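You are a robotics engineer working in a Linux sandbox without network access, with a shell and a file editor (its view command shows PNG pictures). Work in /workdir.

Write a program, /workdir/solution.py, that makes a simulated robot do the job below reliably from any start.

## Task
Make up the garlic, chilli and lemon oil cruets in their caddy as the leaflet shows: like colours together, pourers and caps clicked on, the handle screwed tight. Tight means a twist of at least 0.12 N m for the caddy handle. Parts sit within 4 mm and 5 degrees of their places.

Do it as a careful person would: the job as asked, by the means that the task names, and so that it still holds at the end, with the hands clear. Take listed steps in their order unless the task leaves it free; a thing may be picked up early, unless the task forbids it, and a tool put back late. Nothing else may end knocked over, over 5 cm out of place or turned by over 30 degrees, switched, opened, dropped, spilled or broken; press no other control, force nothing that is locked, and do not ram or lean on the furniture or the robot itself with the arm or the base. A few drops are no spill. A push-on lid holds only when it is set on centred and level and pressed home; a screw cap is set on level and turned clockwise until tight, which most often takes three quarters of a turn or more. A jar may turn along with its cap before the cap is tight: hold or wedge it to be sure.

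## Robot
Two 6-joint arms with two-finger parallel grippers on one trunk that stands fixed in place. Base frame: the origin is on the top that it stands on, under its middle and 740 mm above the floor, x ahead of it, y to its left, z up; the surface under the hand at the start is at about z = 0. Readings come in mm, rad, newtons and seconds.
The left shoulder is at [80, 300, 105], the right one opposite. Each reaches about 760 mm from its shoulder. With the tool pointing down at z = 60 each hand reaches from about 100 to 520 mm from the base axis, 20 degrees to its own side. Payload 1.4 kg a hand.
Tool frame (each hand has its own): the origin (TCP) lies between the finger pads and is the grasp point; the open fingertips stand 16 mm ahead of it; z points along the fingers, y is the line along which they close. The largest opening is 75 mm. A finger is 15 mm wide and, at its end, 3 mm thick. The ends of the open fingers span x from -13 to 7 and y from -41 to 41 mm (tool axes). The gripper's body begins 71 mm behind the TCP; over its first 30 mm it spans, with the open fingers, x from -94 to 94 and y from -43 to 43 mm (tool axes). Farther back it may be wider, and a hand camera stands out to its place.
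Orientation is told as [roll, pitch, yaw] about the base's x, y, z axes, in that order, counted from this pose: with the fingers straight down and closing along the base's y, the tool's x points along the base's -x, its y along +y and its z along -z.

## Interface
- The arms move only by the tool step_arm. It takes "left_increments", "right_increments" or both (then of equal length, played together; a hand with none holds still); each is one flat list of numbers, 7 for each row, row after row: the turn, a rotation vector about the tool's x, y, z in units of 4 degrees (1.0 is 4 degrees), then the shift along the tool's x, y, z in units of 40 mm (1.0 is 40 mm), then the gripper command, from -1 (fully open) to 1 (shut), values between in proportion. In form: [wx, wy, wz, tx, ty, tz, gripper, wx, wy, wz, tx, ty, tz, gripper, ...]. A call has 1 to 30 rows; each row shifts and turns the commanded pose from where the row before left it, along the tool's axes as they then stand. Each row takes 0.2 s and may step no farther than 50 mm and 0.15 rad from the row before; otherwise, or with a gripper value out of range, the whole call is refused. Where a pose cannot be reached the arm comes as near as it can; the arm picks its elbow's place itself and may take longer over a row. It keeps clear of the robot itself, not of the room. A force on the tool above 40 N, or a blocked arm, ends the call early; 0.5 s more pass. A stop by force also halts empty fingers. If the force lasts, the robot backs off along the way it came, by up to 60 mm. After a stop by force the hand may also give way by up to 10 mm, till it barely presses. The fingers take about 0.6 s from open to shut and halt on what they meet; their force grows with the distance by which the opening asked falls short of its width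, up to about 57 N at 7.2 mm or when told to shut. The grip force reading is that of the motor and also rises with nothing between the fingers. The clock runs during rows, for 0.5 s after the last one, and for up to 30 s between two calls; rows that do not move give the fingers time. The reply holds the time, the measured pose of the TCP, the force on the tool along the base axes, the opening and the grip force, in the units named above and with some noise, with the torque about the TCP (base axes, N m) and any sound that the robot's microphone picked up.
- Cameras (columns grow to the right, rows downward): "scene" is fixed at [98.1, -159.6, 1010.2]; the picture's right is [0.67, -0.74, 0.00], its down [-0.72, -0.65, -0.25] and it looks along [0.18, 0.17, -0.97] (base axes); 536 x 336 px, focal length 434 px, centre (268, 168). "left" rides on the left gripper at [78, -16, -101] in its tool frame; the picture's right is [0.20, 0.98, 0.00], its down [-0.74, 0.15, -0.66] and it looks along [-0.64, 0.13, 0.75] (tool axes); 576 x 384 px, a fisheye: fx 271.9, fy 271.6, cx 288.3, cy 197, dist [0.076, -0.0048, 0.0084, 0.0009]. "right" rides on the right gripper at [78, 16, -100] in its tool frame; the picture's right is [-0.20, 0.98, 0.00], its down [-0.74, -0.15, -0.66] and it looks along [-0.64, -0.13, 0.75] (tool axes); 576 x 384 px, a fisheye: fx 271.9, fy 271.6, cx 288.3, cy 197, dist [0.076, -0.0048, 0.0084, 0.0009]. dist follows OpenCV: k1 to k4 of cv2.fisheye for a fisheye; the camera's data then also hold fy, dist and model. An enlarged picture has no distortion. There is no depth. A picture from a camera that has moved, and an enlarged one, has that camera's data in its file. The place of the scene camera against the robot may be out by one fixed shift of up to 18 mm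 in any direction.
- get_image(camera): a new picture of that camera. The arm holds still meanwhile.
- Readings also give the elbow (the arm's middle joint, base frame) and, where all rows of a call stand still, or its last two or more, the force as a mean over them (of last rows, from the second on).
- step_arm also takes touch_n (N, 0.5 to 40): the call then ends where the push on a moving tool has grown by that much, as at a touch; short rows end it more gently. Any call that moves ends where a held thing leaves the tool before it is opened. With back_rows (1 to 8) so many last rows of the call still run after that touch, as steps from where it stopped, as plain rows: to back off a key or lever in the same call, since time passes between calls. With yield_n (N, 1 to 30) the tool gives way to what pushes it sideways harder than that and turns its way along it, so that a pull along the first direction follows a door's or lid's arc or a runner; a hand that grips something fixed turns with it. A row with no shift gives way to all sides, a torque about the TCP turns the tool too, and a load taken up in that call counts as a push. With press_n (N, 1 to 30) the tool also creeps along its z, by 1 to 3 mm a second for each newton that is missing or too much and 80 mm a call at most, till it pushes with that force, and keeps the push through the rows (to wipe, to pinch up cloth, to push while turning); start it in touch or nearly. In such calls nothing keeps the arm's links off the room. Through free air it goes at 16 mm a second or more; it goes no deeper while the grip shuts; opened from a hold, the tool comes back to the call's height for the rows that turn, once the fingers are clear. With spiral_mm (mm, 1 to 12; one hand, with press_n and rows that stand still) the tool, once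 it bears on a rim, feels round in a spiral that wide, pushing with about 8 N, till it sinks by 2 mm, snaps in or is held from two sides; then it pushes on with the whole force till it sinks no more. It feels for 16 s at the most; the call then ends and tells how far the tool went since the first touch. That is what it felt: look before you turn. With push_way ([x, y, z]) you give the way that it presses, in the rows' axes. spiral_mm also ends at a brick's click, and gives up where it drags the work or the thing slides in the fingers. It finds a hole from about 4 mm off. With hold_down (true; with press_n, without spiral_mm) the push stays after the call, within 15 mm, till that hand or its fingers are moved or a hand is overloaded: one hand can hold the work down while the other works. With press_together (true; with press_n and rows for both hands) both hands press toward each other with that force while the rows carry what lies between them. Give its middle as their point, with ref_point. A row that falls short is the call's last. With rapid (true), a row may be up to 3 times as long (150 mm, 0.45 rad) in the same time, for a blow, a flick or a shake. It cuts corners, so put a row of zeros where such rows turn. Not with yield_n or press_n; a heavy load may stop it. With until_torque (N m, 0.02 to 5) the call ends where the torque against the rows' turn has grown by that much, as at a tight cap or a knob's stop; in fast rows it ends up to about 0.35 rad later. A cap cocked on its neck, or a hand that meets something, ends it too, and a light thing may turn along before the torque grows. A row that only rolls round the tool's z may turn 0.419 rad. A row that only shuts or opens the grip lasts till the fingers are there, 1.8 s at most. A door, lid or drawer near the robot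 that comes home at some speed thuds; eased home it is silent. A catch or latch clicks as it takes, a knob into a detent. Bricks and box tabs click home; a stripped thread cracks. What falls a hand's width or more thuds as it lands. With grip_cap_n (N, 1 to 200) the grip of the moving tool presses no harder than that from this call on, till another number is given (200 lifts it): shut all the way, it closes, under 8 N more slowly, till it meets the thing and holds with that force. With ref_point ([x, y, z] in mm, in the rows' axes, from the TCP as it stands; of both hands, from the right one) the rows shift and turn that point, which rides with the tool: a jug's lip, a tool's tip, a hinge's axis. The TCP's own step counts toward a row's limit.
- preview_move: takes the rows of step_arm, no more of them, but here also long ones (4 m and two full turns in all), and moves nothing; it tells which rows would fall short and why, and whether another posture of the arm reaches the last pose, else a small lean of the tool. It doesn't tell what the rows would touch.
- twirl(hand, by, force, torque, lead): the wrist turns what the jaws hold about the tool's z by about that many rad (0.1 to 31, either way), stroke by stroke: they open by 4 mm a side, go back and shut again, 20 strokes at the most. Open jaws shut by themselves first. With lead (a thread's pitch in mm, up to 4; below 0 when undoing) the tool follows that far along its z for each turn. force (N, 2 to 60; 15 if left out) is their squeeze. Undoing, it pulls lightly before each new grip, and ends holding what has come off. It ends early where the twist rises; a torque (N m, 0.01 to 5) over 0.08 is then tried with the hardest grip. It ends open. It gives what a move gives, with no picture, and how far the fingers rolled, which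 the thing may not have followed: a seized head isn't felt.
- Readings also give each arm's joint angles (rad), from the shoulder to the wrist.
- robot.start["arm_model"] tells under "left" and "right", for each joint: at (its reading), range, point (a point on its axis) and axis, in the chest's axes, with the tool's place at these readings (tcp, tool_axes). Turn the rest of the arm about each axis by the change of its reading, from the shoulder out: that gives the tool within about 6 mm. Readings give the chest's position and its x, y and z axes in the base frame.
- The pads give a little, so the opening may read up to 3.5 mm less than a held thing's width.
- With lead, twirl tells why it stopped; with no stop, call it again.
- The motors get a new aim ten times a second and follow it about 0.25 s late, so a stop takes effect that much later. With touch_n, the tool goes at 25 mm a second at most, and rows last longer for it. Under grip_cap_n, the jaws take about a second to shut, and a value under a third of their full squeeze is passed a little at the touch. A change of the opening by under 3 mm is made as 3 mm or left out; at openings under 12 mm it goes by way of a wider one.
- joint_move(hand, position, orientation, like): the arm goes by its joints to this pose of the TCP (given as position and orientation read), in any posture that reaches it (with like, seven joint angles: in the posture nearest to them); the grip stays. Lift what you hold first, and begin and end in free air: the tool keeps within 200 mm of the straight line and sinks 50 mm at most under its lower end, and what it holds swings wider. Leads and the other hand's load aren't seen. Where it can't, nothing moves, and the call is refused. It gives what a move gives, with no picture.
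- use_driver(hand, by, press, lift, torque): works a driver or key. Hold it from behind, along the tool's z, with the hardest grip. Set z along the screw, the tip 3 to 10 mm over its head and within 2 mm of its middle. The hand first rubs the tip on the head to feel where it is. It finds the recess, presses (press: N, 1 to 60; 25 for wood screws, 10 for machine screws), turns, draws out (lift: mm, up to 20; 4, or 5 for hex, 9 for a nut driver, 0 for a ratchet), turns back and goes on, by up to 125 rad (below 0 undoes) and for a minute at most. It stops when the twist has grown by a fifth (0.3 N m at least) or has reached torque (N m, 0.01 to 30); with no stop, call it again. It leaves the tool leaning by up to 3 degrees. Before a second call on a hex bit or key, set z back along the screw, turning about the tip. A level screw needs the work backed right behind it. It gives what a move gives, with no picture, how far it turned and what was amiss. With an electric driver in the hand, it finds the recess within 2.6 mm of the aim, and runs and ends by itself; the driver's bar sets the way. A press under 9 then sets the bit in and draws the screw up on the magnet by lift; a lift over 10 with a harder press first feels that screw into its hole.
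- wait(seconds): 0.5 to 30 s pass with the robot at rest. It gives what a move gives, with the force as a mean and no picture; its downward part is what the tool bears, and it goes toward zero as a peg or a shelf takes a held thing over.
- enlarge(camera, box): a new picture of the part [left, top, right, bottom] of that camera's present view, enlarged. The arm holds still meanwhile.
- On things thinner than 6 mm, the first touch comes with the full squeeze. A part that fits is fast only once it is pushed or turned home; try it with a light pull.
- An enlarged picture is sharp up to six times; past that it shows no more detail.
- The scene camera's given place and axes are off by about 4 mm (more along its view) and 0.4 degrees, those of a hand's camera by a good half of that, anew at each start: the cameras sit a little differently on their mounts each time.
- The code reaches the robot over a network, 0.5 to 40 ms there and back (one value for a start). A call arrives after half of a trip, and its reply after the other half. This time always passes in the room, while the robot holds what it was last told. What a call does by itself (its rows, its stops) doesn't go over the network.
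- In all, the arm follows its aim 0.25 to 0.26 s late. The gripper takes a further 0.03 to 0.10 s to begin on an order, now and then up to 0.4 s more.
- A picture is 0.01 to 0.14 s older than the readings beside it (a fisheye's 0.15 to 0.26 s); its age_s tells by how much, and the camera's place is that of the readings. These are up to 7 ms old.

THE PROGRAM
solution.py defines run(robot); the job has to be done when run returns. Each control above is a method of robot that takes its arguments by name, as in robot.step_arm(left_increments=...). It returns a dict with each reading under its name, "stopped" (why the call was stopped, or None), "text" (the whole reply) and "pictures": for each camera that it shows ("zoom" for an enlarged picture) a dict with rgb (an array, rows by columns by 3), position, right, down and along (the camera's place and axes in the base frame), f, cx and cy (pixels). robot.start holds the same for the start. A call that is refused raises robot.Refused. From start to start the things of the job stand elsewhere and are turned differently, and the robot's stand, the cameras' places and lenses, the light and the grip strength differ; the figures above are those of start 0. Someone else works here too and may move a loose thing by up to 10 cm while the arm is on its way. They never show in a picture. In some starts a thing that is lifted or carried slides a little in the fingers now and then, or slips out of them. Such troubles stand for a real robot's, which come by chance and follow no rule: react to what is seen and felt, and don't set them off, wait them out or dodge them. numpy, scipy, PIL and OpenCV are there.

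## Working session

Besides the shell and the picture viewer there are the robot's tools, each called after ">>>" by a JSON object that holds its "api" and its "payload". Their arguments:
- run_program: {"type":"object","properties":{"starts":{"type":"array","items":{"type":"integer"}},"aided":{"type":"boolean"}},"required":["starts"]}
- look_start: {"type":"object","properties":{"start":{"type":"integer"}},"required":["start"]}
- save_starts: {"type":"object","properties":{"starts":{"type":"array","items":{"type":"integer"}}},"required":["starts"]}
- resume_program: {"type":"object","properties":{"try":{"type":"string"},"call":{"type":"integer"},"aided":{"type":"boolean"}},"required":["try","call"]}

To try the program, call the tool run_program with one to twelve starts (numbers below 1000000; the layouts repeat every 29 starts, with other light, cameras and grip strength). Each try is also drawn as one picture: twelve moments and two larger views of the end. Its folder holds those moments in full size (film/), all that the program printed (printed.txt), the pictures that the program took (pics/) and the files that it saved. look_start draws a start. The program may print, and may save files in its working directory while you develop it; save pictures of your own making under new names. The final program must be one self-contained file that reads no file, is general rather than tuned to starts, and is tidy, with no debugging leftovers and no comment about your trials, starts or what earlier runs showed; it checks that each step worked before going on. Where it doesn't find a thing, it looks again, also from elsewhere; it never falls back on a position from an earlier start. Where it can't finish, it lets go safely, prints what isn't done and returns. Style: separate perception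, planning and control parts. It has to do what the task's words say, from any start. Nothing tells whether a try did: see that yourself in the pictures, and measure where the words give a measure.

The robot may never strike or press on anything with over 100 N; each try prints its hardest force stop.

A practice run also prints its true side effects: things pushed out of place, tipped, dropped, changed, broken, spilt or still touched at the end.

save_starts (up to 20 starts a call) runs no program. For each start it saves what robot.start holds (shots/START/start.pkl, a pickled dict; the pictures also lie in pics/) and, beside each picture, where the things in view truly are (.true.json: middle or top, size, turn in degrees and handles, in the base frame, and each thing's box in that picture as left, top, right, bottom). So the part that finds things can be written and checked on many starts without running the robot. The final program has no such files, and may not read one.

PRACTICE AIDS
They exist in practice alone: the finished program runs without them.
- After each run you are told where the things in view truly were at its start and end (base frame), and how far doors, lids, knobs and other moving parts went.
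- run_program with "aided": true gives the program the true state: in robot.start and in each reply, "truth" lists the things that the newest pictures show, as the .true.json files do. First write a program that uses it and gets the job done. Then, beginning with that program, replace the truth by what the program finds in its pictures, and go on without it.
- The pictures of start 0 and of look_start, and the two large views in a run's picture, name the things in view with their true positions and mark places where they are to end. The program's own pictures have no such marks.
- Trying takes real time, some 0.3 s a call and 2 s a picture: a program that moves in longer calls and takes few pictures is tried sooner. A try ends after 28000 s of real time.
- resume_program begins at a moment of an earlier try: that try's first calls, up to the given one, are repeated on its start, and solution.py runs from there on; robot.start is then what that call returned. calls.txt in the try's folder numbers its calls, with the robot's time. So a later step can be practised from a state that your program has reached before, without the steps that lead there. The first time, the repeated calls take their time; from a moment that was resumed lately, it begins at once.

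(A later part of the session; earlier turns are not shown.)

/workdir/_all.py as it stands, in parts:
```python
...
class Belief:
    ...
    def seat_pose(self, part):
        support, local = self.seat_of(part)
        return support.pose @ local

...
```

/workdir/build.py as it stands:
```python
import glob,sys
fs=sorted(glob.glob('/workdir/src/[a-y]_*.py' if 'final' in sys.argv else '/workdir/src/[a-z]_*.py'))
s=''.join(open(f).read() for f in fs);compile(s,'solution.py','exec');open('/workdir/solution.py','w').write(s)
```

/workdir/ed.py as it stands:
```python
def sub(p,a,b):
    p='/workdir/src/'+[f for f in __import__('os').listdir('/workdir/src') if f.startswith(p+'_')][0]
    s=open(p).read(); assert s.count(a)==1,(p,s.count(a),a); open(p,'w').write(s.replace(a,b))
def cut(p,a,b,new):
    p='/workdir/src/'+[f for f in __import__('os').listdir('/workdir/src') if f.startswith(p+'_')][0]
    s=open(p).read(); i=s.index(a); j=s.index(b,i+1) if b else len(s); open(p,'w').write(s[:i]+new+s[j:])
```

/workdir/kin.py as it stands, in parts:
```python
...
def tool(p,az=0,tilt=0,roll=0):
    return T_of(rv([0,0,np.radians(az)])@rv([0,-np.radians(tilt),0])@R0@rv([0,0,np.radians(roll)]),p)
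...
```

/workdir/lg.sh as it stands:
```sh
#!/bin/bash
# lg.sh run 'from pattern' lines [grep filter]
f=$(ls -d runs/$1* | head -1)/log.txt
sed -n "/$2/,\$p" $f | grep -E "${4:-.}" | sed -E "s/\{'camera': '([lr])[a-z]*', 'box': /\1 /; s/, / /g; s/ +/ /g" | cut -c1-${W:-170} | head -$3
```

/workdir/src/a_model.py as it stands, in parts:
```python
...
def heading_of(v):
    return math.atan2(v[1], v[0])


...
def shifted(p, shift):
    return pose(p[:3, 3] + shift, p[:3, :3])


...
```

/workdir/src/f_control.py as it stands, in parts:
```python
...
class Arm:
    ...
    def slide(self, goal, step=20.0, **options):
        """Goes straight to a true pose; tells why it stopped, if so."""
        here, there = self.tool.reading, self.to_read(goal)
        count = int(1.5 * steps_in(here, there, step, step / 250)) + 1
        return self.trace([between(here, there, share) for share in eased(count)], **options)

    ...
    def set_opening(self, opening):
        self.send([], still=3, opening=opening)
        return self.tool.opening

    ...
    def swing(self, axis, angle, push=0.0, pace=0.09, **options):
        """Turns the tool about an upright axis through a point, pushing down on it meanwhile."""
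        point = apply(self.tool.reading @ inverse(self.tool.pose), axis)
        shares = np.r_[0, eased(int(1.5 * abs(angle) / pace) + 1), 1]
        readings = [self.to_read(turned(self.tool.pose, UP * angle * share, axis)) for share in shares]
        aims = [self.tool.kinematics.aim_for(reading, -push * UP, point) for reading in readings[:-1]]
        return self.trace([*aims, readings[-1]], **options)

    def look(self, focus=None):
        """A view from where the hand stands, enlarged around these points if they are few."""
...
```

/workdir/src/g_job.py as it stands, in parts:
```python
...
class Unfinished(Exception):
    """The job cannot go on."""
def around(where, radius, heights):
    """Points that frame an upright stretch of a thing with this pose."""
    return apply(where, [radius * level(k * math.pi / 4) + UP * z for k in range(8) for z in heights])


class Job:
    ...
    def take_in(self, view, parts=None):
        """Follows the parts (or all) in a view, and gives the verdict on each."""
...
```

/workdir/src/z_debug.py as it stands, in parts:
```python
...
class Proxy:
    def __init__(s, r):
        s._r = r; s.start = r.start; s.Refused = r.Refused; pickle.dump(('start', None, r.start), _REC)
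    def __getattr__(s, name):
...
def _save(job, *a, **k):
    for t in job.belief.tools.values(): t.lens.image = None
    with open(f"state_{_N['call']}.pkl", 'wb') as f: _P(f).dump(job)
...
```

View /workdir/view/m.png

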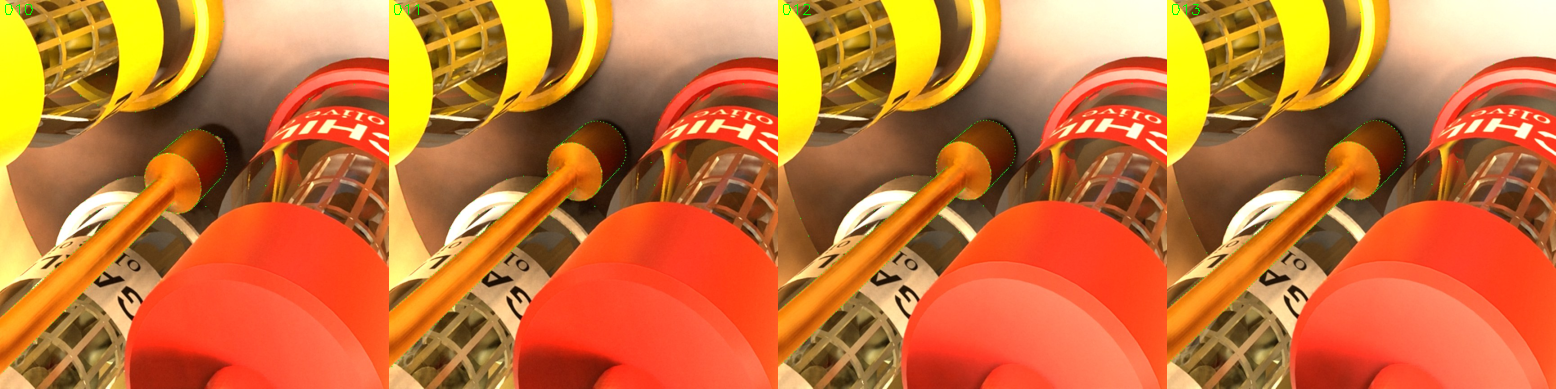

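View /workdir/runs/019_start1/film.png

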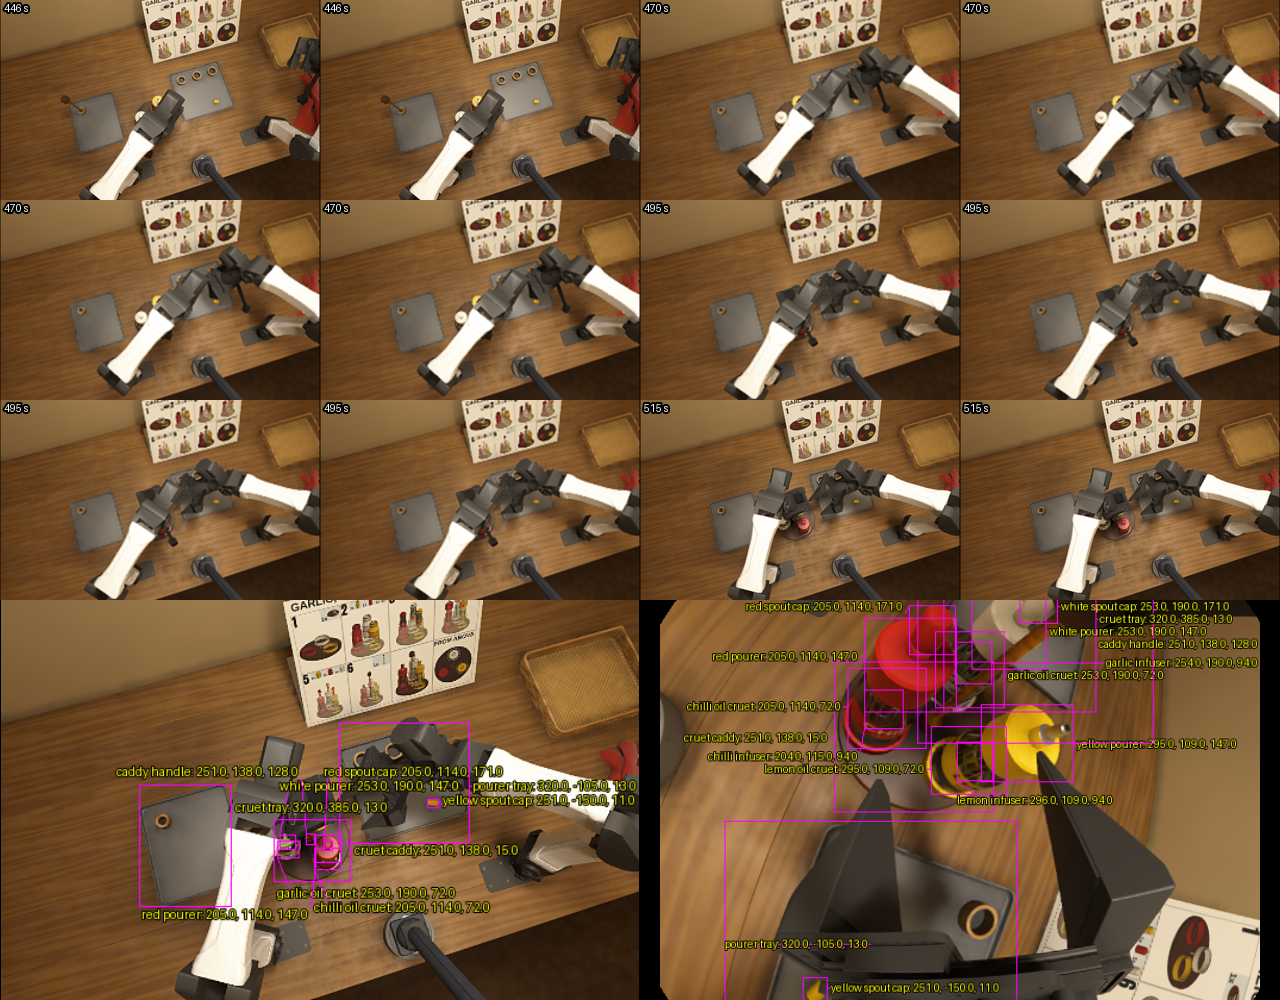

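```bash
cd /workdir; cat > exp.py <<'E'
Job.ORDER=("handle",)
def _T(tag,arm):
    h,c=_N['truth']['caddy handle'],_N['truth']['cruet caddy']
    L('TRUE',tag,h['centre'],h['yaw'],h['tilt'],'caddy',c['centre'],c['yaw'],'Mz',arm.reply[arm.side+'_torque'][2],'F',arm.reply[arm.side+'_ft_force'],'p',arm.reply[arm.side+'_position'])
def _mk2(job,part):
    B=job.belief;arm=job.arms['left'];eye=job.arms['right']
    _T('start',arm)
    arm.slide(shifted(arm.tool.pose,UP*5));_T('pull',arm)
    arm.slide(shifted(arm.tool.pose,-UP*11));_T('back',arm)
    axis=B.seat_pose(part)[:3,3]
    for n in range(14):
        arm.set_opening(40);_T('open',arm)
        arm.swing(axis,88*DEG);_T('ccw',arm)
        arm.set_opening(19);_T('shut',arm);_save(job)
        for k in range(4):
            arm.swing(axis,-22*DEG,2);_T('  cw%d'%n,arm)
            if abs(_N['truth']['cruet caddy']['yaw']+3)>5 or 'crack' in arm.heard: raise Unfinished('turned')
        job.take_in(eye.look(around(B.caddy.pose,30,(14,65))),[B.caddy]);_T('pic',arm)
    raise Unfinished('x')
Job.make_up=_mk2
E
echo '{"resume":"019_start1","call":404}' > cfg.json; python3 build.py
```

```text
(no output)
```

>>> {"api": "resume_program", "payload": {"try": "019_start1", "call": 404, "aided": true}}

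```text
start 1: the program ran to its end; ended at 515 s after 0 calls; force stops 0; side effects: oc handle is still touched; picture: runs/020_start1/film.png
truly, at the start (base frame, mm): cruet caddy middle [251.0, 138.0, 15.0], turned -3.0 degrees; garlic oil cruet middle [258.0, 337.0, 62.0], turned -90.0 degrees; garlic infuser middle [390.0, -180.0, 54.0], turned -90.0 degrees; chilli oil cruet middle [370.0, 337.0, 62.0], turned -90.0 degrees; chilli infuser middle [390.0, -30.0, 54.0], turned -90.0 degrees; lemon oil cruet middle [280.0, 435.0, 62.0], turned -90.0 degrees; lemon infuser middle [390.0, -105.0, 54.0], turned -90.0 degrees; white pourer middle [312.0, -105.0, 33.0], turned -90.0 degrees; white spout cap middle [246.0, -35.0, 15.0], turned -90.0 degrees; red pourer middle [312.0, -183.0, 33.0], turned -90.0 degrees; red spout cap middle [246.0, -105.0, 15.0], turned -90.0 degrees; yellow pourer middle [312.0, -27.0, 33.0], turned -90.0 degrees; yellow spout cap middle [248.0, -149.0, 12.0], turned -61.0 degrees; caddy handle middle [385.0, 435.0, 114.0], turned -90.0 degrees; cruet tray middle [320.0, 385.0, 13.0], turned -90.0 degrees; pourer tray middle [320.0, -105.0, 13.0], turned -90.0 degrees
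truly, at the end (base frame, mm): cruet caddy middle [251.0, 138.0, 15.0], turned -3.0 degrees; garlic oil cruet middle [253.0, 190.0, 72.0], turned -154.0 degrees; garlic infuser middle [254.0, 190.0, 94.0], turned -48.0 degrees; chilli oil cruet middle [205.0, 114.0, 72.0], turned -140.0 degrees; chilli infuser middle [204.0, 115.0, 94.0], turned -94.0 degrees; lemon oil cruet middle [295.0, 109.0, 72.0], turned -154.0 degrees; lemon infuser middle [296.0, 109.0, 94.0], turned -79.0 degrees; white pourer middle [253.0, 190.0, 147.0], turned -64.0 degrees; white spout cap middle [253.0, 190.0, 171.0], turned -62.0 degrees; red pourer middle [205.0, 114.0, 147.0], turned -81.0 degrees; red spout cap middle [205.0, 114.0, 171.0], turned -79.0 degrees; yellow pourer middle [295.0, 109.0, 147.0], turned -63.0 degrees; yellow spout cap middle [251.0, -150.0, 11.0], turned -24.0 degrees; caddy handle middle [251.0, 138.0, 128.0], turned 152.0 degrees; pourer tray middle [320.0, -105.0, 13.0], turned -90.0 degrees; cruet tray middle [320.0, 385.0, 13.0], turned -90.0 degrees
Traceback (most recent call last):
  File "solution.py", line 2218, in run
    _run(Proxy(robot))
    ~~~~^^^^^^^^^^^^^^
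  File "solution.py", line 2104, in run
    Job(robot).run()
    ~~~~~~~~~~~~~~^^
  File "solution.py", line 2094, in run
    self.make_up(part)
    ~~~~~~~~~~~~^^^^^^
  File "<string>", line 7, in _mk2
  File "<string>", line 3, in _T
KeyError: 'caddy handle'

calls 404 pics 0 cpu 1
```

```bash
cd /workdir; python3 - <<'E'
from ed import *
sub('z',"s._r = r; s.start = r.start;","_N['truth'].update({t['name']: t for t in r.start.get('truth') or [] if isinstance(t, dict)}); s._r = r; s.start = r.start;")
E
sed -i "s/    _T('start',arm)/    eye.look();_T('start',arm)/" exp.py; python3 build.py
```

```text
(no output)
```

>>> {"api": "resume_program", "payload": {"try": "019_start1", "call": 404, "aided": true}}

```text
start 1: the program ran to its end; ended at 789 s after 115 calls; force stops 0; side effects: oc handle is still touched; picture: runs/021_start1/film.png
truly, at the start (base frame, mm): cruet caddy middle [251.0, 138.0, 15.0], turned -3.0 degrees; garlic oil cruet middle [258.0, 337.0, 62.0], turned -90.0 degrees; garlic infuser middle [390.0, -180.0, 54.0], turned -90.0 degrees; chilli oil cruet middle [370.0, 337.0, 62.0], turned -90.0 degrees; chilli infuser middle [390.0, -30.0, 54.0], turned -90.0 degrees; lemon oil cruet middle [280.0, 435.0, 62.0], turned -90.0 degrees; lemon infuser middle [390.0, -105.0, 54.0], turned -90.0 degrees; white pourer middle [312.0, -105.0, 33.0], turned -90.0 degrees; white spout cap middle [246.0, -35.0, 15.0], turned -90.0 degrees; red pourer middle [312.0, -183.0, 33.0], turned -90.0 degrees; red spout cap middle [246.0, -105.0, 15.0], turned -90.0 degrees; yellow pourer middle [312.0, -27.0, 33.0], turned -90.0 degrees; yellow spout cap middle [248.0, -149.0, 12.0], turned -61.0 degrees; caddy handle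 middle [385.0, 435.0, 114.0], turned -90.0 degrees; cruet tray middle [320.0, 385.0, 13.0], turned -90.0 degrees; pourer tray middle [320.0, -105.0, 13.0], turned -90.0 degrees
truly, at the end (base frame, mm): cruet caddy middle [251.0, 138.0, 15.0], turned -4.0 degrees; garlic oil cruet middle [253.0, 189.0, 72.0], turned -154.0 degrees; garlic infuser middle [254.0, 188.0, 94.0], turned -48.0 degrees; chilli oil cruet middle [204.0, 114.0, 72.0], turned -140.0 degrees; chilli infuser middle [203.0, 114.0, 94.0], turned -95.0 degrees; lemon oil cruet middle [294.0, 108.0, 72.0], turned -154.0 degrees; lemon infuser middle [295.0, 108.0, 94.0], turned -79.0 degrees; white pourer middle [253.0, 189.0, 147.0], turned -64.0 degrees; white spout cap middle [253.0, 189.0, 171.0], turned -63.0 degrees; red pourer middle [204.0, 114.0, 147.0], turned -81.0 degrees; red spout cap middle [204.0, 114.0, 171.0], turned -79.0 degrees; yellow pourer middle [294.0, 108.0, 147.0], turned -64.0 degrees; yellow spout cap middle [251.0, -150.0, 11.0], turned -24.0 degrees; caddy handle middle [251.0, 138.0, 125.0], turned 5.0 degrees; pourer tray middle [320.0, -105.0, 13.0], turned -90.0 degrees; cruet tray middle [320.0, 385.0, 13.0], turned -90.0 degrees
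Not done: x
calls 519 pics 15 cpu 5
```

```bash
cd /workdir; ./lg.sh 021 "TRUE" 110 "TRUE|heard|stop"
```

```text
TRUE start [251.0 138.0 128.0] 152.0 0 caddy [251.0 138.0 15.0] -3.0 Mz 0.03 F [-1.7 0.4 -3.6] p [251.9 139.6 232.5]
TRUE pull [252.0 138.0 129.0] 152.0 0 caddy [251.0 138.0 15.0] -3.0 Mz -0.03 F [-1.1 0.2 -6.3] p [253.2 139.2 233.4]
TRUE back [251.0 138.0 128.0] 152.0 0 caddy [251.0 138.0 15.0] -3.0 Mz -0.03 F [0.9 -0.2 4.1] p [251.5 139.6 232.8]
TRUE open [251.0 138.0 128.0] 152.0 0 caddy [251.0 138.0 15.0] -3.0 Mz -0.03 F [-0.3 0.1 -0.8] p [251.5 139.6 232.9]
TRUE ccw [251.0 138.0 128.0] 152.0 0 caddy [251.0 138.0 15.0] -3.0 Mz -0.03 F [0.3 -0.3 -0.1] p [244.3 133.2 229.3]
TRUE shut [251.0 138.0 128.0] 152.0 0 caddy [251.0 138.0 15.0] -3.0 Mz -0.06 F [-1.1 0.6 0.9] p [244.2 133.5 229.5]
TRUE cw0 [251.0 138.0 128.0] 132.0 0 caddy [251.0 138.0 15.0] -3.0 Mz 0.01 F [0.1 0.7 -1.4] p [244.8 136.2 230.2]
TRUE cw0 [251.0 138.0 128.0] 109.0 0 caddy [251.0 138.0 15.0] -3.0 Mz 0.02 F [1.4 0.3 1.1] p [246.4 138.6 230.0]
TRUE cw0 [251.0 138.0 128.0] 87.0 0 caddy [251.0 138.0 15.0] -3.0 Mz 0.02 F [0.4 0.2 0.2] p [249.2 140.6 229.8]
TRUE cw0 [251.0 138.0 128.0] 66.0 0 caddy [251.0 138.0 15.0] -3.0 Mz 0.05 F [-0.6 0.7 -0.1] p [251.8 141.0 228.6]
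TRUE pic [251.0 138.0 128.0] 66.0 0 caddy [251.0 138.0 15.0] -3.0 Mz 0.05 F [-0.6 0.7 -0.1] p [251.8 141.0 228.6]
TRUE open [251.0 138.0 128.0] 66.0 0 caddy [251.0 138.0 15.0] -3.0 Mz 0.04 F [-0.2 -0.7 -0.7] p [251.9 140.9 228.7]
TRUE ccw [251.0 138.0 128.0] 66.0 0 caddy [251.0 138.0 15.0] -3.0 Mz -0.05 F [-0.1 0.7 -0.7] p [244.2 132.5 229.8]
TRUE shut [251.0 138.0 128.0] 66.0 0 caddy [251.0 138.0 15.0] -3.0 Mz -0.05 F [-0.7 1.5 -0.3] p [244.4 133.5 229.7]
TRUE cw1 [251.0 138.0 128.0] 45.0 0 caddy [251.0 138.0 15.0] -3.0 Mz 0.0 F [0.2 -1.0 0.1] p [244.8 136.4 230.1]
TRUE cw1 [251.0 138.0 128.0] 24.0 0 caddy [251.0 138.0 15.0] -3.0 Mz -0.01 F [-0.4 0.4 0.4] p [246.7 138.7 230.1]
TRUE cw1 [251.0 138.0 128.0] 2.0 0 caddy [251.0 138.0 15.0] -3.0 Mz 0.05 F [-2.9 -0.1 -0.2] p [249.7 140.6 229.6]
TRUE cw1 [251.0 138.0 128.0] -20.0 0 caddy [251.0 138.0 15.0] -3.0 Mz 0.02 F [-1.0 0.5 0.2] p [251.9 141.2 228.6]
TRUE pic [251.0 138.0 128.0] -20.0 0 caddy [251.0 138.0 15.0] -3.0 Mz 0.02 F [-1.0 0.5 0.2] p [251.9 141.2 228.6]
TRUE open [251.0 138.0 128.0] -20.0 0 caddy [251.0 138.0 15.0] -3.0 Mz 0.01 F [-0.6 0.9 -1.6] p [252.4 140.5 229.0]
TRUE ccw [251.0 138.0 128.0] -20.0 0 caddy [251.0 138.0 15.0] -3.0 Mz -0.01 F [0.0 0.7 -0.6] p [245.3 133.2 228.9]
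TRUE shut [251.0 138.0 128.0] -20.0 0 caddy [251.0 138.0 15.0] -3.0 Mz -0.06 F [0.3 1.1 0.1] p [244.8 133.4 229.3]
TRUE cw2 [251.0 138.0 128.0] -40.0 0 caddy [251.0 138.0 15.0] -3.0 Mz -0.02 F [1.0 -0.6 0.4] p [245.5 136.3 229.7]
TRUE cw2 [251.0 138.0 127.0] -62.0 0 caddy [251.0 138.0 15.0] -3.0 Mz 0.02 F [-1.5 -0.7 -0.2] p [247.7 138.9 229.6]
TRUE cw2 [251.0 138.0 127.0] -83.0 0 caddy [251.0 138.0 15.0] -3.0 Mz 0.07 F [-0.7 1.7 0.2] p [249.3 139.3 228.9]
TRUE cw2 [251.0 138.0 127.0] -105.0 0 caddy [251.0 138.0 15.0] -3.0 Mz 0.04 F [-2.4 -0.1 0.1] p [252.1 140.6 228.1]
TRUE pic [251.0 138.0 127.0] -105.0 0 caddy [251.0 138.0 15.0] -3.0 Mz 0.04 F [-2.4 -0.1 0.1] p [252.1 140.6 228.1]
TRUE open [251.0 138.0 127.0] -105.0 0 caddy [251.0 138.0 15.0] -3.0 Mz 0.01 F [-0.1 0.0 0.4] p [252.7 139.9 228.6]
TRUE ccw [251.0 138.0 127.0] -105.0 0 caddy [251.0 138.0 15.0] -3.0 Mz -0.04 F [0.4 1.0 -1.1] p [244.2 134.6 228.8]
TRUE shut [251.0 138.0 127.0] -105.0 0 caddy [251.0 138.0 15.0] -3.0 Mz 0.05 F [0.2 0.5 -0.2] p [244.5 133.9 228.9]
TRUE cw3 [251.0 138.0 127.0] -127.0 0 caddy [251.0 138.0 15.0] -3.0 Mz 0.0 F [0.5 1.2 -0.6] p [244.9 136.4 229.4]
TRUE cw3 [251.0 138.0 127.0] -149.0 0 caddy [251.0 138.0 15.0] -3.0 Mz 0.04 F [-0.7 -0.7 1.5] p [247.5 139.2 229.2]
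TRUE cw3 [251.0 138.0 127.0] -171.0 0 caddy [251.0 138.0 15.0] -3.0 Mz 0.0 F [-0.4 0.3 0.3] p [249.5 140.6 229.1]
TRUE cw3 [251.0 138.0 127.0] 168.0 0 caddy [251.0 138.0 15.0] -3.0 Mz -0.01 F [0.4 -0.4 -0.8] p [251.2 141.0 228.2]
TRUE pic [251.0 138.0 127.0] 168.0 0 caddy [251.0 138.0 15.0] -3.0 Mz -0.01 F [0.4 -0.4 -0.8] p [251.2 141.0 228.2]
TRUE open [251.0 138.0 127.0] 168.0 0 caddy [251.0 138.0 15.0] -3.0 Mz 0.0 F [-1.1 0.3 -0.4] p [251.6 141.2 228.2]
TRUE ccw [251.0 138.0 127.0] 168.0 0 caddy [251.0 138.0 15.0] -3.0 Mz 0.02 F [-1.1 0.6 -1.5] p [245.0 132.7 229.8]
TRUE shut [251.0 138.0 127.0] 168.0 0 caddy [251.0 138.0 15.0] -3.0 Mz 0.0 F [0.1 0.0 -0.4] p [244.9 133.9 229.9]
TRUE cw4 [251.0 138.0 127.0] 146.0 0 caddy [251.0 138.0 15.0] -3.0 Mz 0.07 F [-1.0 1.3 0.4] p [245.9 135.8 230.5]
TRUE cw4 [251.0 138.0 127.0] 124.0 0 caddy [251.0 138.0 15.0] -3.0 Mz -0.03 F [0.1 0.9 0.0] p [246.9 137.7 230.4]
TRUE cw4 [251.0 138.0 127.0] 102.0 0 caddy [251.0 138.0 15.0] -3.0 Mz 0.05 F [-0.3 -0.6 -0.2] p [249.2 139.3 230.0]
TRUE cw4 [251.0 138.0 127.0] 80.0 0 caddy [251.0 138.0 15.0] -3.0 Mz 0.01 F [0.6 -1.4 1.4] p [251.9 140.8 228.9]
TRUE pic [251.0 138.0 127.0] 80.0 0 caddy [251.0 138.0 15.0] -3.0 Mz 0.01 F [0.6 -1.4 1.4] p [251.9 140.8 228.9]
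TRUE open [251.0 138.0 127.0] 80.0 0 caddy [251.0 138.0 15.0] -3.0 Mz 0.03 F [0.0 -0.2 0.7] p [251.9 140.3 228.7]
TRUE ccw [251.0 138.0 127.0] 80.0 0 caddy [251.0 138.0 15.0] -3.0 Mz -0.01 F [-0.5 0.5 -1.2] p [244.4 132.6 229.4]
TRUE shut [251.0 138.0 127.0] 80.0 0 caddy [251.0 138.0 15.0] -3.0 Mz 0.04 F [0.2 0.2 -0.4] p [244.2 133.6 229.7]
TRUE cw5 [251.0 138.0 127.0] 58.0 0 caddy [251.0 138.0 15.0] -3.0 Mz 0.03 F [-0.1 0.9 0.7] p [245.4 136.7 230.3]
TRUE cw5 [251.0 138.0 127.0] 35.0 0 caddy [251.0 138.0 15.0] -3.0 Mz 0.02 F [-0.8 0.7 -2.3] p [247.2 138.9 230.0]
TRUE cw5 [251.0 138.0 127.0] 14.0 0 caddy [251.0 138.0 15.0] -3.0 Mz 0.02 F [1.2 0.0 3.3] p [249.0 140.2 229.6]
TRUE cw5 [251.0 138.0 127.0] -9.0 0 caddy [251.0 138.0 15.0] -3.0 Mz 0.05 F [-0.9 0.0 -0.9] p [252.2 141.3 228.6]
TRUE pic [251.0 138.0 127.0] -9.0 0 caddy [251.0 138.0 15.0] -3.0 Mz 0.05 F [-0.9 0.0 -0.9] p [252.2 141.3 228.6]
TRUE open [251.0 138.0 127.0] -9.0 0 caddy [251.0 138.0 15.0] -3.0 Mz 0.06 F [0.5 0.5 -0.6] p [252.2 140.9 229.1]
TRUE ccw [251.0 138.0 127.0] -9.0 0 caddy [251.0 138.0 15.0] -3.0 Mz -0.03 F [0.5 0.1 -0.6] p [243.9 132.1 229.7]
TRUE shut [251.0 138.0 127.0] -9.0 0 caddy [251.0 138.0 15.0] -4.0 Mz 0.02 F [0.6 1.3 0.3] p [244.2 133.1 229.6]
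TRUE cw6 [251.0 138.0 127.0] -31.0 0 caddy [251.0 138.0 15.0] -4.0 Mz -0.04 F [2.9 -2.1 2.9] p [244.7 135.6 230.1]
TRUE cw6 [251.0 138.0 127.0] -53.0 0 caddy [251.0 138.0 15.0] -4.0 Mz 0.02 F [0.9 -0.1 -1.4] p [246.2 137.9 230.1]
TRUE cw6 [251.0 138.0 126.0] -76.0 0 caddy [251.0 138.0 15.0] -4.0 Mz 0.07 F [1.0 -0.7 -0.2] p [248.7 139.9 229.7]
TRUE cw6 [251.0 138.0 126.0] -98.0 0 caddy [251.0 138.0 15.0] -4.0 Mz 0.07 F [0.1 -1.4 -0.2] p [251.8 141.3 228.8]
TRUE pic [251.0 138.0 126.0] -98.0 0 caddy [251.0 138.0 15.0] -4.0 Mz 0.07 F [0.1 -1.4 -0.2] p [251.8 141.3 228.8]
TRUE open [251.0 138.0 126.0] -98.0 0 caddy [251.0 138.0 15.0] -4.0 Mz 0.03 F [-0.2 -0.6 -1.2] p [251.8 141.4 228.9]
TRUE ccw [251.0 138.0 126.0] -98.0 0 caddy [251.0 138.0 15.0] -4.0 Mz -0.04 F [-0.4 0.8 -2.4] p [242.5 131.9 230.8]
TRUE shut [251.0 138.0 126.0] -98.0 0 caddy [251.0 138.0 15.0] -4.0 Mz -0.02 F [0.1 1.1 0.5] p [242.9 133.3 231.1]
TRUE cw7 [251.0 138.0 126.0] -120.0 0 caddy [251.0 138.0 15.0] -4.0 Mz 0.02 F [-0.6 0.9 0.3] p [243.4 136.1 231.8]
TRUE cw7 [251.0 138.0 126.0] -142.0 0 caddy [251.0 138.0 15.0] -4.0 Mz 0.04 F [-0.4 0.1 0.9] p [245.7 139.3 231.5]
TRUE cw7 [251.0 138.0 126.0] -164.0 0 caddy [251.0 138.0 15.0] -4.0 Mz 0.06 F [0.3 -0.6 0.0] p [248.5 141.4 231.2]
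TRUE cw7 [251.0 138.0 126.0] 173.0 0 caddy [251.0 138.0 15.0] -4.0 Mz 0.05 F [-0.1 0.2 0.2] p [251.1 141.8 230.3]
TRUE pic [251.0 138.0 126.0] 173.0 0 caddy [251.0 138.0 15.0] -4.0 Mz 0.05 F [-0.1 0.2 0.2] p [251.1 141.8 230.3]
TRUE open [251.0 138.0 126.0] 173.0 0 caddy [251.0 138.0 15.0] -4.0 Mz -0.01 F [-0.5 0.6 0.0] p [251.6 141.4 230.5]
TRUE ccw [251.0 138.0 126.0] 173.0 0 caddy [251.0 138.0 15.0] -4.0 Mz 0.0 F [0.5 1.3 -1.0] p [243.0 132.0 231.9]
TRUE shut [251.0 138.0 126.0] 173.0 0 caddy [251.0 138.0 15.0] -4.0 Mz 0.04 F [0.3 0.2 0.6] p [243.0 133.1 231.5]
TRUE cw8 [251.0 138.0 126.0] 151.0 0 caddy [251.0 138.0 15.0] -4.0 Mz -0.07 F [1.8 -0.4 3.5] p [244.1 135.9 232.0]
TRUE cw8 [251.0 138.0 126.0] 129.0 0 caddy [251.0 138.0 15.0] -4.0 Mz 0.11 F [-0.1 -0.9 -2.1] p [246.3 139.6 232.1]
TRUE cw8 [251.0 138.0 126.0] 107.0 0 caddy [251.0 138.0 15.0] -4.0 Mz 0.07 F [-0.3 0.7 -1.8] p [248.3 140.8 231.5]
TRUE cw8 [251.0 138.0 126.0] 85.0 0 caddy [251.0 138.0 15.0] -4.0 Mz 0.05 F [0.9 -0.2 1.9] p [251.0 141.4 231.0]
TRUE pic [251.0 138.0 126.0] 85.0 0 caddy [251.0 138.0 15.0] -4.0 Mz 0.05 F [0.9 -0.2 1.9] p [251.0 141.4 231.0]
TRUE open [251.0 138.0 126.0] 85.0 0 caddy [251.0 138.0 15.0] -4.0 Mz 0.02 F [0.9 -0.6 0.5] p [251.3 141.1 231.1]
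TRUE ccw [251.0 138.0 126.0] 85.0 0 caddy [251.0 138.0 15.0] -4.0 Mz -0.04 F [-0.8 2.1 -0.5] p [243.5 132.7 231.4]
TRUE shut [251.0 138.0 126.0] 85.0 0 caddy [251.0 138.0 15.0] -4.0 Mz 0.08 F [0.2 1.5 0.7] p [243.6 133.6 231.6]
TRUE cw9 [251.0 138.0 126.0] 63.0 0 caddy [251.0 138.0 15.0] -4.0 Mz 0.05 F [0.2 -0.9 -0.4] p [244.9 136.6 232.0]
TRUE cw9 [251.0 138.0 126.0] 41.0 0 caddy [251.0 138.0 15.0] -4.0 Mz 0.05 F [0.2 -0.5 -0.3] p [246.5 138.8 232.1]
TRUE cw9 [251.0 138.0 126.0] 19.0 0 caddy [251.0 138.0 15.0] -4.0 Mz 0.08 F [-0.1 0.2 0.5] p [248.9 140.1 231.7]
TRUE cw9 [251.0 138.0 126.0] -4.0 0 caddy [251.0 138.0 15.0] -4.0 Mz 0.01 F [1.6 -0.1 1.9] p [251.7 140.6 230.6]
TRUE pic [251.0 138.0 126.0] -4.0 0 caddy [251.0 138.0 15.0] -4.0 Mz 0.01 F [1.6 -0.1 1.9] p [251.7 140.6 230.6]
TRUE open [251.0 138.0 126.0] -4.0 0 caddy [251.0 138.0 15.0] -4.0 Mz 0.03 F [0.2 -0.5 0.6] p [251.7 140.6 230.6]
TRUE ccw [251.0 138.0 126.0] -4.0 0 caddy [251.0 138.0 15.0] -4.0 Mz -0.03 F [-0.1 0.1 -0.2] p [244.1 131.9 232.2]
TRUE shut [251.0 138.0 126.0] -4.0 0 caddy [251.0 138.0 15.0] -4.0 Mz -0.02 F [0.3 2.6 -0.2] p [244.1 133.1 231.8]
TRUE cw10 [251.0 138.0 126.0] -25.0 0 caddy [251.0 138.0 15.0] -4.0 Mz 0.06 F [0.9 -0.8 1.5] p [244.6 135.6 232.2]
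TRUE cw10 [251.0 138.0 126.0] -48.0 0 caddy [251.0 138.0 15.0] -4.0 Mz -0.07 F [1.3 -0.4 1.9] p [246.4 138.2 232.0]
TRUE cw10 [251.0 138.0 125.0] -70.0 0 caddy [251.0 138.0 15.0] -4.0 Mz 0.01 F [-1.8 1.4 -2.9] p [249.5 140.1 231.6]
TRUE cw10 [251.0 138.0 125.0] -92.0 0 caddy [251.0 138.0 15.0] -4.0 Mz 0.02 F [0.0 -0.8 -0.3] p [251.8 140.8 230.8]
TRUE pic [251.0 138.0 125.0] -92.0 0 caddy [251.0 138.0 15.0] -4.0 Mz 0.02 F [0.0 -0.8 -0.3] p [251.8 140.8 230.8]
TRUE open [251.0 138.0 125.0] -92.0 0 caddy [251.0 138.0 15.0] -4.0 Mz 0.04 F [0.5 -0.2 -1.1] p [251.8 140.3 231.1]
TRUE ccw [251.0 138.0 125.0] -92.0 0 caddy [251.0 138.0 15.0] -4.0 Mz 0.04 F [0.1 -0.8 1.3] p [243.5 133.5 233.8]
TRUE shut [251.0 138.0 125.0] -92.0 0 caddy [251.0 138.0 15.0] -4.0 Mz 0.03 F [0.8 0.5 0.3] p [243.6 133.8 233.8]
TRUE cw11 [251.0 138.0 125.0] -115.0 0 caddy [251.0 138.0 15.0] -4.0 Mz 0.03 F [0.1 -0.1 1.1] p [244.3 136.5 233.8]
TRUE cw11 [251.0 138.0 125.0] -137.0 0 caddy [251.0 138.0 15.0] -4.0 Mz 0.05 F [-0.4 -1.3 1.2] p [246.4 139.5 233.9]
TRUE cw11 [251.0 138.0 125.0] -159.0 0 caddy [251.0 138.0 15.0] -4.0 Mz 0.01 F [-1.5 0.4 -0.9] p [248.7 140.6 233.3]
TRUE cw11 [251.0 138.0 125.0] 180.0 0 caddy [251.0 138.0 15.0] -4.0 Mz 0.04 F [-0.9 1.7 1.0] p [250.9 140.8 232.7]
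TRUE pic [251.0 138.0 125.0] 180.0 0 caddy [251.0 138.0 15.0] -4.0 Mz 0.04 F [-0.9 1.7 1.0] p [250.9 140.8 232.7]
TRUE open [251.0 138.0 125.0] 180.0 0 caddy [251.0 138.0 15.0] -4.0 Mz 0.01 F [0.0 0.0 0.1] p [250.9 140.8 232.7]
TRUE ccw [251.0 138.0 125.0] 180.0 0 caddy [251.0 138.0 15.0] -4.0 Mz 0.04 F [0.4 0.6 0.1] p [245.1 132.1 232.4]
TRUE shut [251.0 138.0 125.0] 180.0 0 caddy [251.0 138.0 15.0] -4.0 Mz -0.02 F [-0.7 0.7 -0.5] p [245.1 133.6 232.2]
TRUE cw12 [251.0 138.0 125.0] 158.0 0 caddy [251.0 138.0 15.0] -4.0 Mz 0.05 F [-1.0 0.2 -2.5] p [245.9 135.8 232.3]
TRUE cw12 [251.0 138.0 125.0] 136.0 0 caddy [251.0 138.0 15.0] -4.0 Mz 0.03 F [0.0 0.3 -2.4] p [247.5 137.6 232.6]
TRUE cw12 [251.0 138.0 125.0] 114.0 0 caddy [251.0 138.0 15.0] -4.0 Mz 0.05 F [-0.5 0.3 0.3] p [249.8 139.4 231.9]
TRUE cw12 [251.0 138.0 125.0] 92.0 0 caddy [251.0 138.0 15.0] -4.0 Mz 0.07 F [1.9 -1.7 1.0] p [251.5 139.2 231.5]
TRUE pic [251.0 138.0 125.0] 92.0 0 caddy [251.0 138.0 15.0] -4.0 Mz 0.07 F [1.9 -1.7 1.0] p [251.5 139.2 231.5]
TRUE open [251.0 138.0 125.0] 92.0 0 caddy [251.0 138.0 15.0] -4.0 Mz 0.06 F [0.5 0.2 -0.2] p [251.8 139.4 231.6]
TRUE ccw [251.0 138.0 125.0] 92.0 0 caddy [251.0 138.0 15.0] -4.0 Mz -0.02 F [0.1 1.6 -0.4] p [244.6 132.9 233.4]
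TRUE shut [251.0 138.0 125.0] 92.0 0 caddy [251.0 138.0 15.0] -4.0 Mz 0.01 F [0.0 0.6 -0.1] p [244.8 133.8 233.3]
```

```bash
cd /workdir; ls runs/021_start1/ | grep state | tail -2; cat > exp.py <<'E'
Job.ORDER=("handle",)
def _T(tag,arm):
    h,c=_N['truth']['caddy handle'],_N['truth']['cruet caddy']
    L('TRUE',tag,h['centre'][2],h['yaw'],'caddy',c['yaw'],'Mz',arm.reply[arm.side+'_torque'][2],'F',arm.reply[arm.side+'_ft_force'],'yaw %.1f'%(heading_of(arm.tool.reading[:3,1])/DEG),arm.heard)
def _mk2(job,part):
    B=job.belief;arm=job.arms['left'];eye=job.arms['right']
    eye.look();_T('start',arm)
    axis=B.seat_pose(part)[:3,3]
    for n in range(5):
        for k in range(11):
            arm.swing(axis,-8*DEG,0);_T('  cw%d'%n,arm)
            if abs(_N['truth']['cruet caddy']['yaw']+3)>12 or 'crack' in arm.heard: raise Unfinished('turned')
        arm.set_opening(40)
        arm.swing(axis,88*DEG)
        arm.set_opening(19);_T('shut',arm);_save(job)
    raise Unfinished('x')
Job.make_up=_mk2
E
N=$(ls runs/021_start1/ | grep state | tail -1 | tr -dc 0-9); echo $N; echo '{"resume":"021_start1","call":'$N'}' > cfg.json; python3 build.py
```

```text
state_506.pkl
state_514.pkl
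514
```

>>> {"api": "resume_program", "payload": {"try": "021_start1", "call": 514, "aided": true}}

```text
start 1: the program ran to its end; ended at 849 s after 37 calls; force stops 0; side effects: oc handle is still touched; picture: runs/022_start1/film.png
truly, at the start (base frame, mm): cruet caddy middle [251.0, 138.0, 15.0], turned -3.0 degrees; garlic oil cruet middle [258.0, 337.0, 62.0], turned -90.0 degrees; garlic infuser middle [390.0, -180.0, 54.0], turned -90.0 degrees; chilli oil cruet middle [370.0, 337.0, 62.0], turned -90.0 degrees; chilli infuser middle [390.0, -30.0, 54.0], turned -90.0 degrees; lemon oil cruet middle [280.0, 435.0, 62.0], turned -90.0 degrees; lemon infuser middle [390.0, -105.0, 54.0], turned -90.0 degrees; white pourer middle [312.0, -105.0, 33.0], turned -90.0 degrees; white spout cap middle [246.0, -35.0, 15.0], turned -90.0 degrees; red pourer middle [312.0, -183.0, 33.0], turned -90.0 degrees; red spout cap middle [246.0, -105.0, 15.0], turned -90.0 degrees; yellow pourer middle [312.0, -27.0, 33.0], turned -90.0 degrees; yellow spout cap middle [248.0, -149.0, 12.0], turned -61.0 degrees; caddy handle middle [385.0, 435.0, 114.0], turned -90.0 degrees; cruet tray middle [320.0, 385.0, 13.0], turned -90.0 degrees; pourer tray middle [320.0, -105.0, 13.0], turned -90.0 degrees
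truly, at the end (base frame, mm): cruet caddy middle [251.0, 140.0, 15.0], turned -19.0 degrees; garlic oil cruet middle [268.0, 189.0, 72.0], turned -169.0 degrees; garlic infuser middle [267.0, 188.0, 94.0], turned -63.0 degrees; chilli oil cruet middle [200.0, 130.0, 72.0], turned -155.0 degrees; chilli infuser middle [200.0, 129.0, 94.0], turned -110.0 degrees; lemon oil cruet middle [286.0, 101.0, 72.0], turned -169.0 degrees; lemon infuser middle [287.0, 100.0, 94.0], turned -94.0 degrees; white pourer middle [268.0, 189.0, 147.0], turned -79.0 degrees; white spout cap middle [268.0, 189.0, 171.0], turned -77.0 degrees; red pourer middle [200.0, 130.0, 147.0], turned -96.0 degrees; red spout cap middle [200.0, 130.0, 171.0], turned -94.0 degrees; yellow pourer middle [286.0, 101.0, 147.0], turned -78.0 degrees; yellow spout cap middle [251.0, -150.0, 11.0], turned -24.0 degrees; caddy handle middle [251.0, 140.0, 124.0], turned -132.0 degrees; pourer tray middle [320.0, -105.0, 13.0], turned -90.0 degrees; cruet tray middle [320.0, 385.0, 13.0], turned -90.0 degrees
Not done: turned
calls 551 pics 1 cpu 1
```

```bash
cd /workdir; ./lg.sh 022 "TRUE" 110 "TRUE|heard|stop" | tail -32
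```

```text
TRUE cw0 125.0 85.0 caddy -4.0 Mz 0.0 F [-0.1 -0.3 1.7] yaw 82.1 
TRUE cw0 125.0 77.0 caddy -4.0 Mz 0.05 F [-0.6 -1.1 0.6] yaw 74.2 
TRUE cw0 125.0 69.0 caddy -4.0 Mz 0.04 F [-1.5 0.4 0.8] yaw 66.2 
TRUE cw0 125.0 61.0 caddy -4.0 Mz 0.03 F [0.4 -1.1 0.3] yaw 58.5 
TRUE cw0 125.0 53.0 caddy -4.0 Mz 0.02 F [-1.1 -0.2 0.7] yaw 50.3 
TRUE cw0 125.0 45.0 caddy -4.0 Mz 0.01 F [-0.7 -0.3 0.5] yaw 42.3 
TRUE cw0 125.0 38.0 caddy -4.0 Mz 0.02 F [-0.1 0.2 0.3] yaw 34.8 
TRUE cw0 125.0 30.0 caddy -4.0 Mz 0.0 F [-0.7 0.5 -0.8] yaw 26.6 
TRUE cw0 125.0 22.0 caddy -4.0 Mz 0.07 F [-0.8 0.3 0.5] yaw 18.6 
TRUE cw0 125.0 14.0 caddy -4.0 Mz 0.04 F [-1.5 1.2 0.3] yaw 10.6 
TRUE cw0 125.0 6.0 caddy -4.0 Mz 0.0 F [-1.0 -0.2 -0.1] yaw 2.5 
TRUE shut 125.0 6.0 caddy -4.0 Mz -0.03 F [1.0 1.0 0.4] yaw 90.0 
TRUE cw1 125.0 -2.0 caddy -4.0 Mz 0.04 F [0.2 -0.7 0.7] yaw 82.5 
TRUE cw1 125.0 -10.0 caddy -4.0 Mz -0.01 F [-1.3 0.8 -1.2] yaw 73.8 
TRUE cw1 125.0 -18.0 caddy -4.0 Mz 0.0 F [0.3 -1.5 1.1] yaw 65.7 
TRUE cw1 125.0 -26.0 caddy -4.0 Mz -0.01 F [-0.9 -1.5 2.1] yaw 58.2 
TRUE cw1 125.0 -34.0 caddy -4.0 Mz 0.03 F [-0.2 -0.3 2.3] yaw 50.2 
TRUE cw1 125.0 -41.0 caddy -4.0 Mz 0.01 F [-0.3 -0.5 -0.1] yaw 42.7 
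TRUE cw1 125.0 -49.0 caddy -4.0 Mz 0.06 F [-1.2 -0.8 0.0] yaw 34.3 
TRUE cw1 124.0 -57.0 caddy -4.0 Mz 0.03 F [-0.2 -0.2 -0.5] yaw 26.3 
TRUE cw1 124.0 -65.0 caddy -4.0 Mz 0.04 F [-2.0 0.7 0.1] yaw 18.4 
TRUE cw1 124.0 -73.0 caddy -4.0 Mz 0.07 F [-0.4 -1.0 1.4] yaw 10.5 
TRUE cw1 124.0 -80.0 caddy -4.0 Mz 0.01 F [-0.5 0.3 -0.6] yaw 2.6 
TRUE shut 124.0 -80.0 caddy -4.0 Mz -0.02 F [0.0 0.6 0.0] yaw 89.9 
TRUE cw2 124.0 -88.0 caddy -4.0 Mz 0.04 F [-0.5 -2.3 1.0] yaw 81.4 
TRUE cw2 124.0 -95.0 caddy -4.0 Mz 0.08 F [0.3 -1.8 0.8] yaw 74.0 
TRUE cw2 124.0 -102.0 caddy -4.0 Mz 0.04 F [-0.6 -2.2 0.8] yaw 66.4 
TRUE cw2 124.0 -109.0 caddy -4.0 Mz 0.13 F [-0.1 -0.6 1.1] yaw 58.9 
TRUE cw2 124.0 -116.0 caddy -4.0 Mz 0.16 F [0.5 -2.2 1.4] yaw 51.2 
TRUE cw2 124.0 -119.0 caddy -6.0 Mz 0.44 F [-2.2 -1.2 -0.6] yaw 44.5 
TRUE cw2 124.0 -124.0 caddy -11.0 Mz 0.49 F [-1.6 -0.8 0.3] yaw 37.6 
TRUE cw2 124.0 -132.0 caddy -19.0 Mz 0.38 F [-0.2 -0.1 0.3] yaw 29.0 
```

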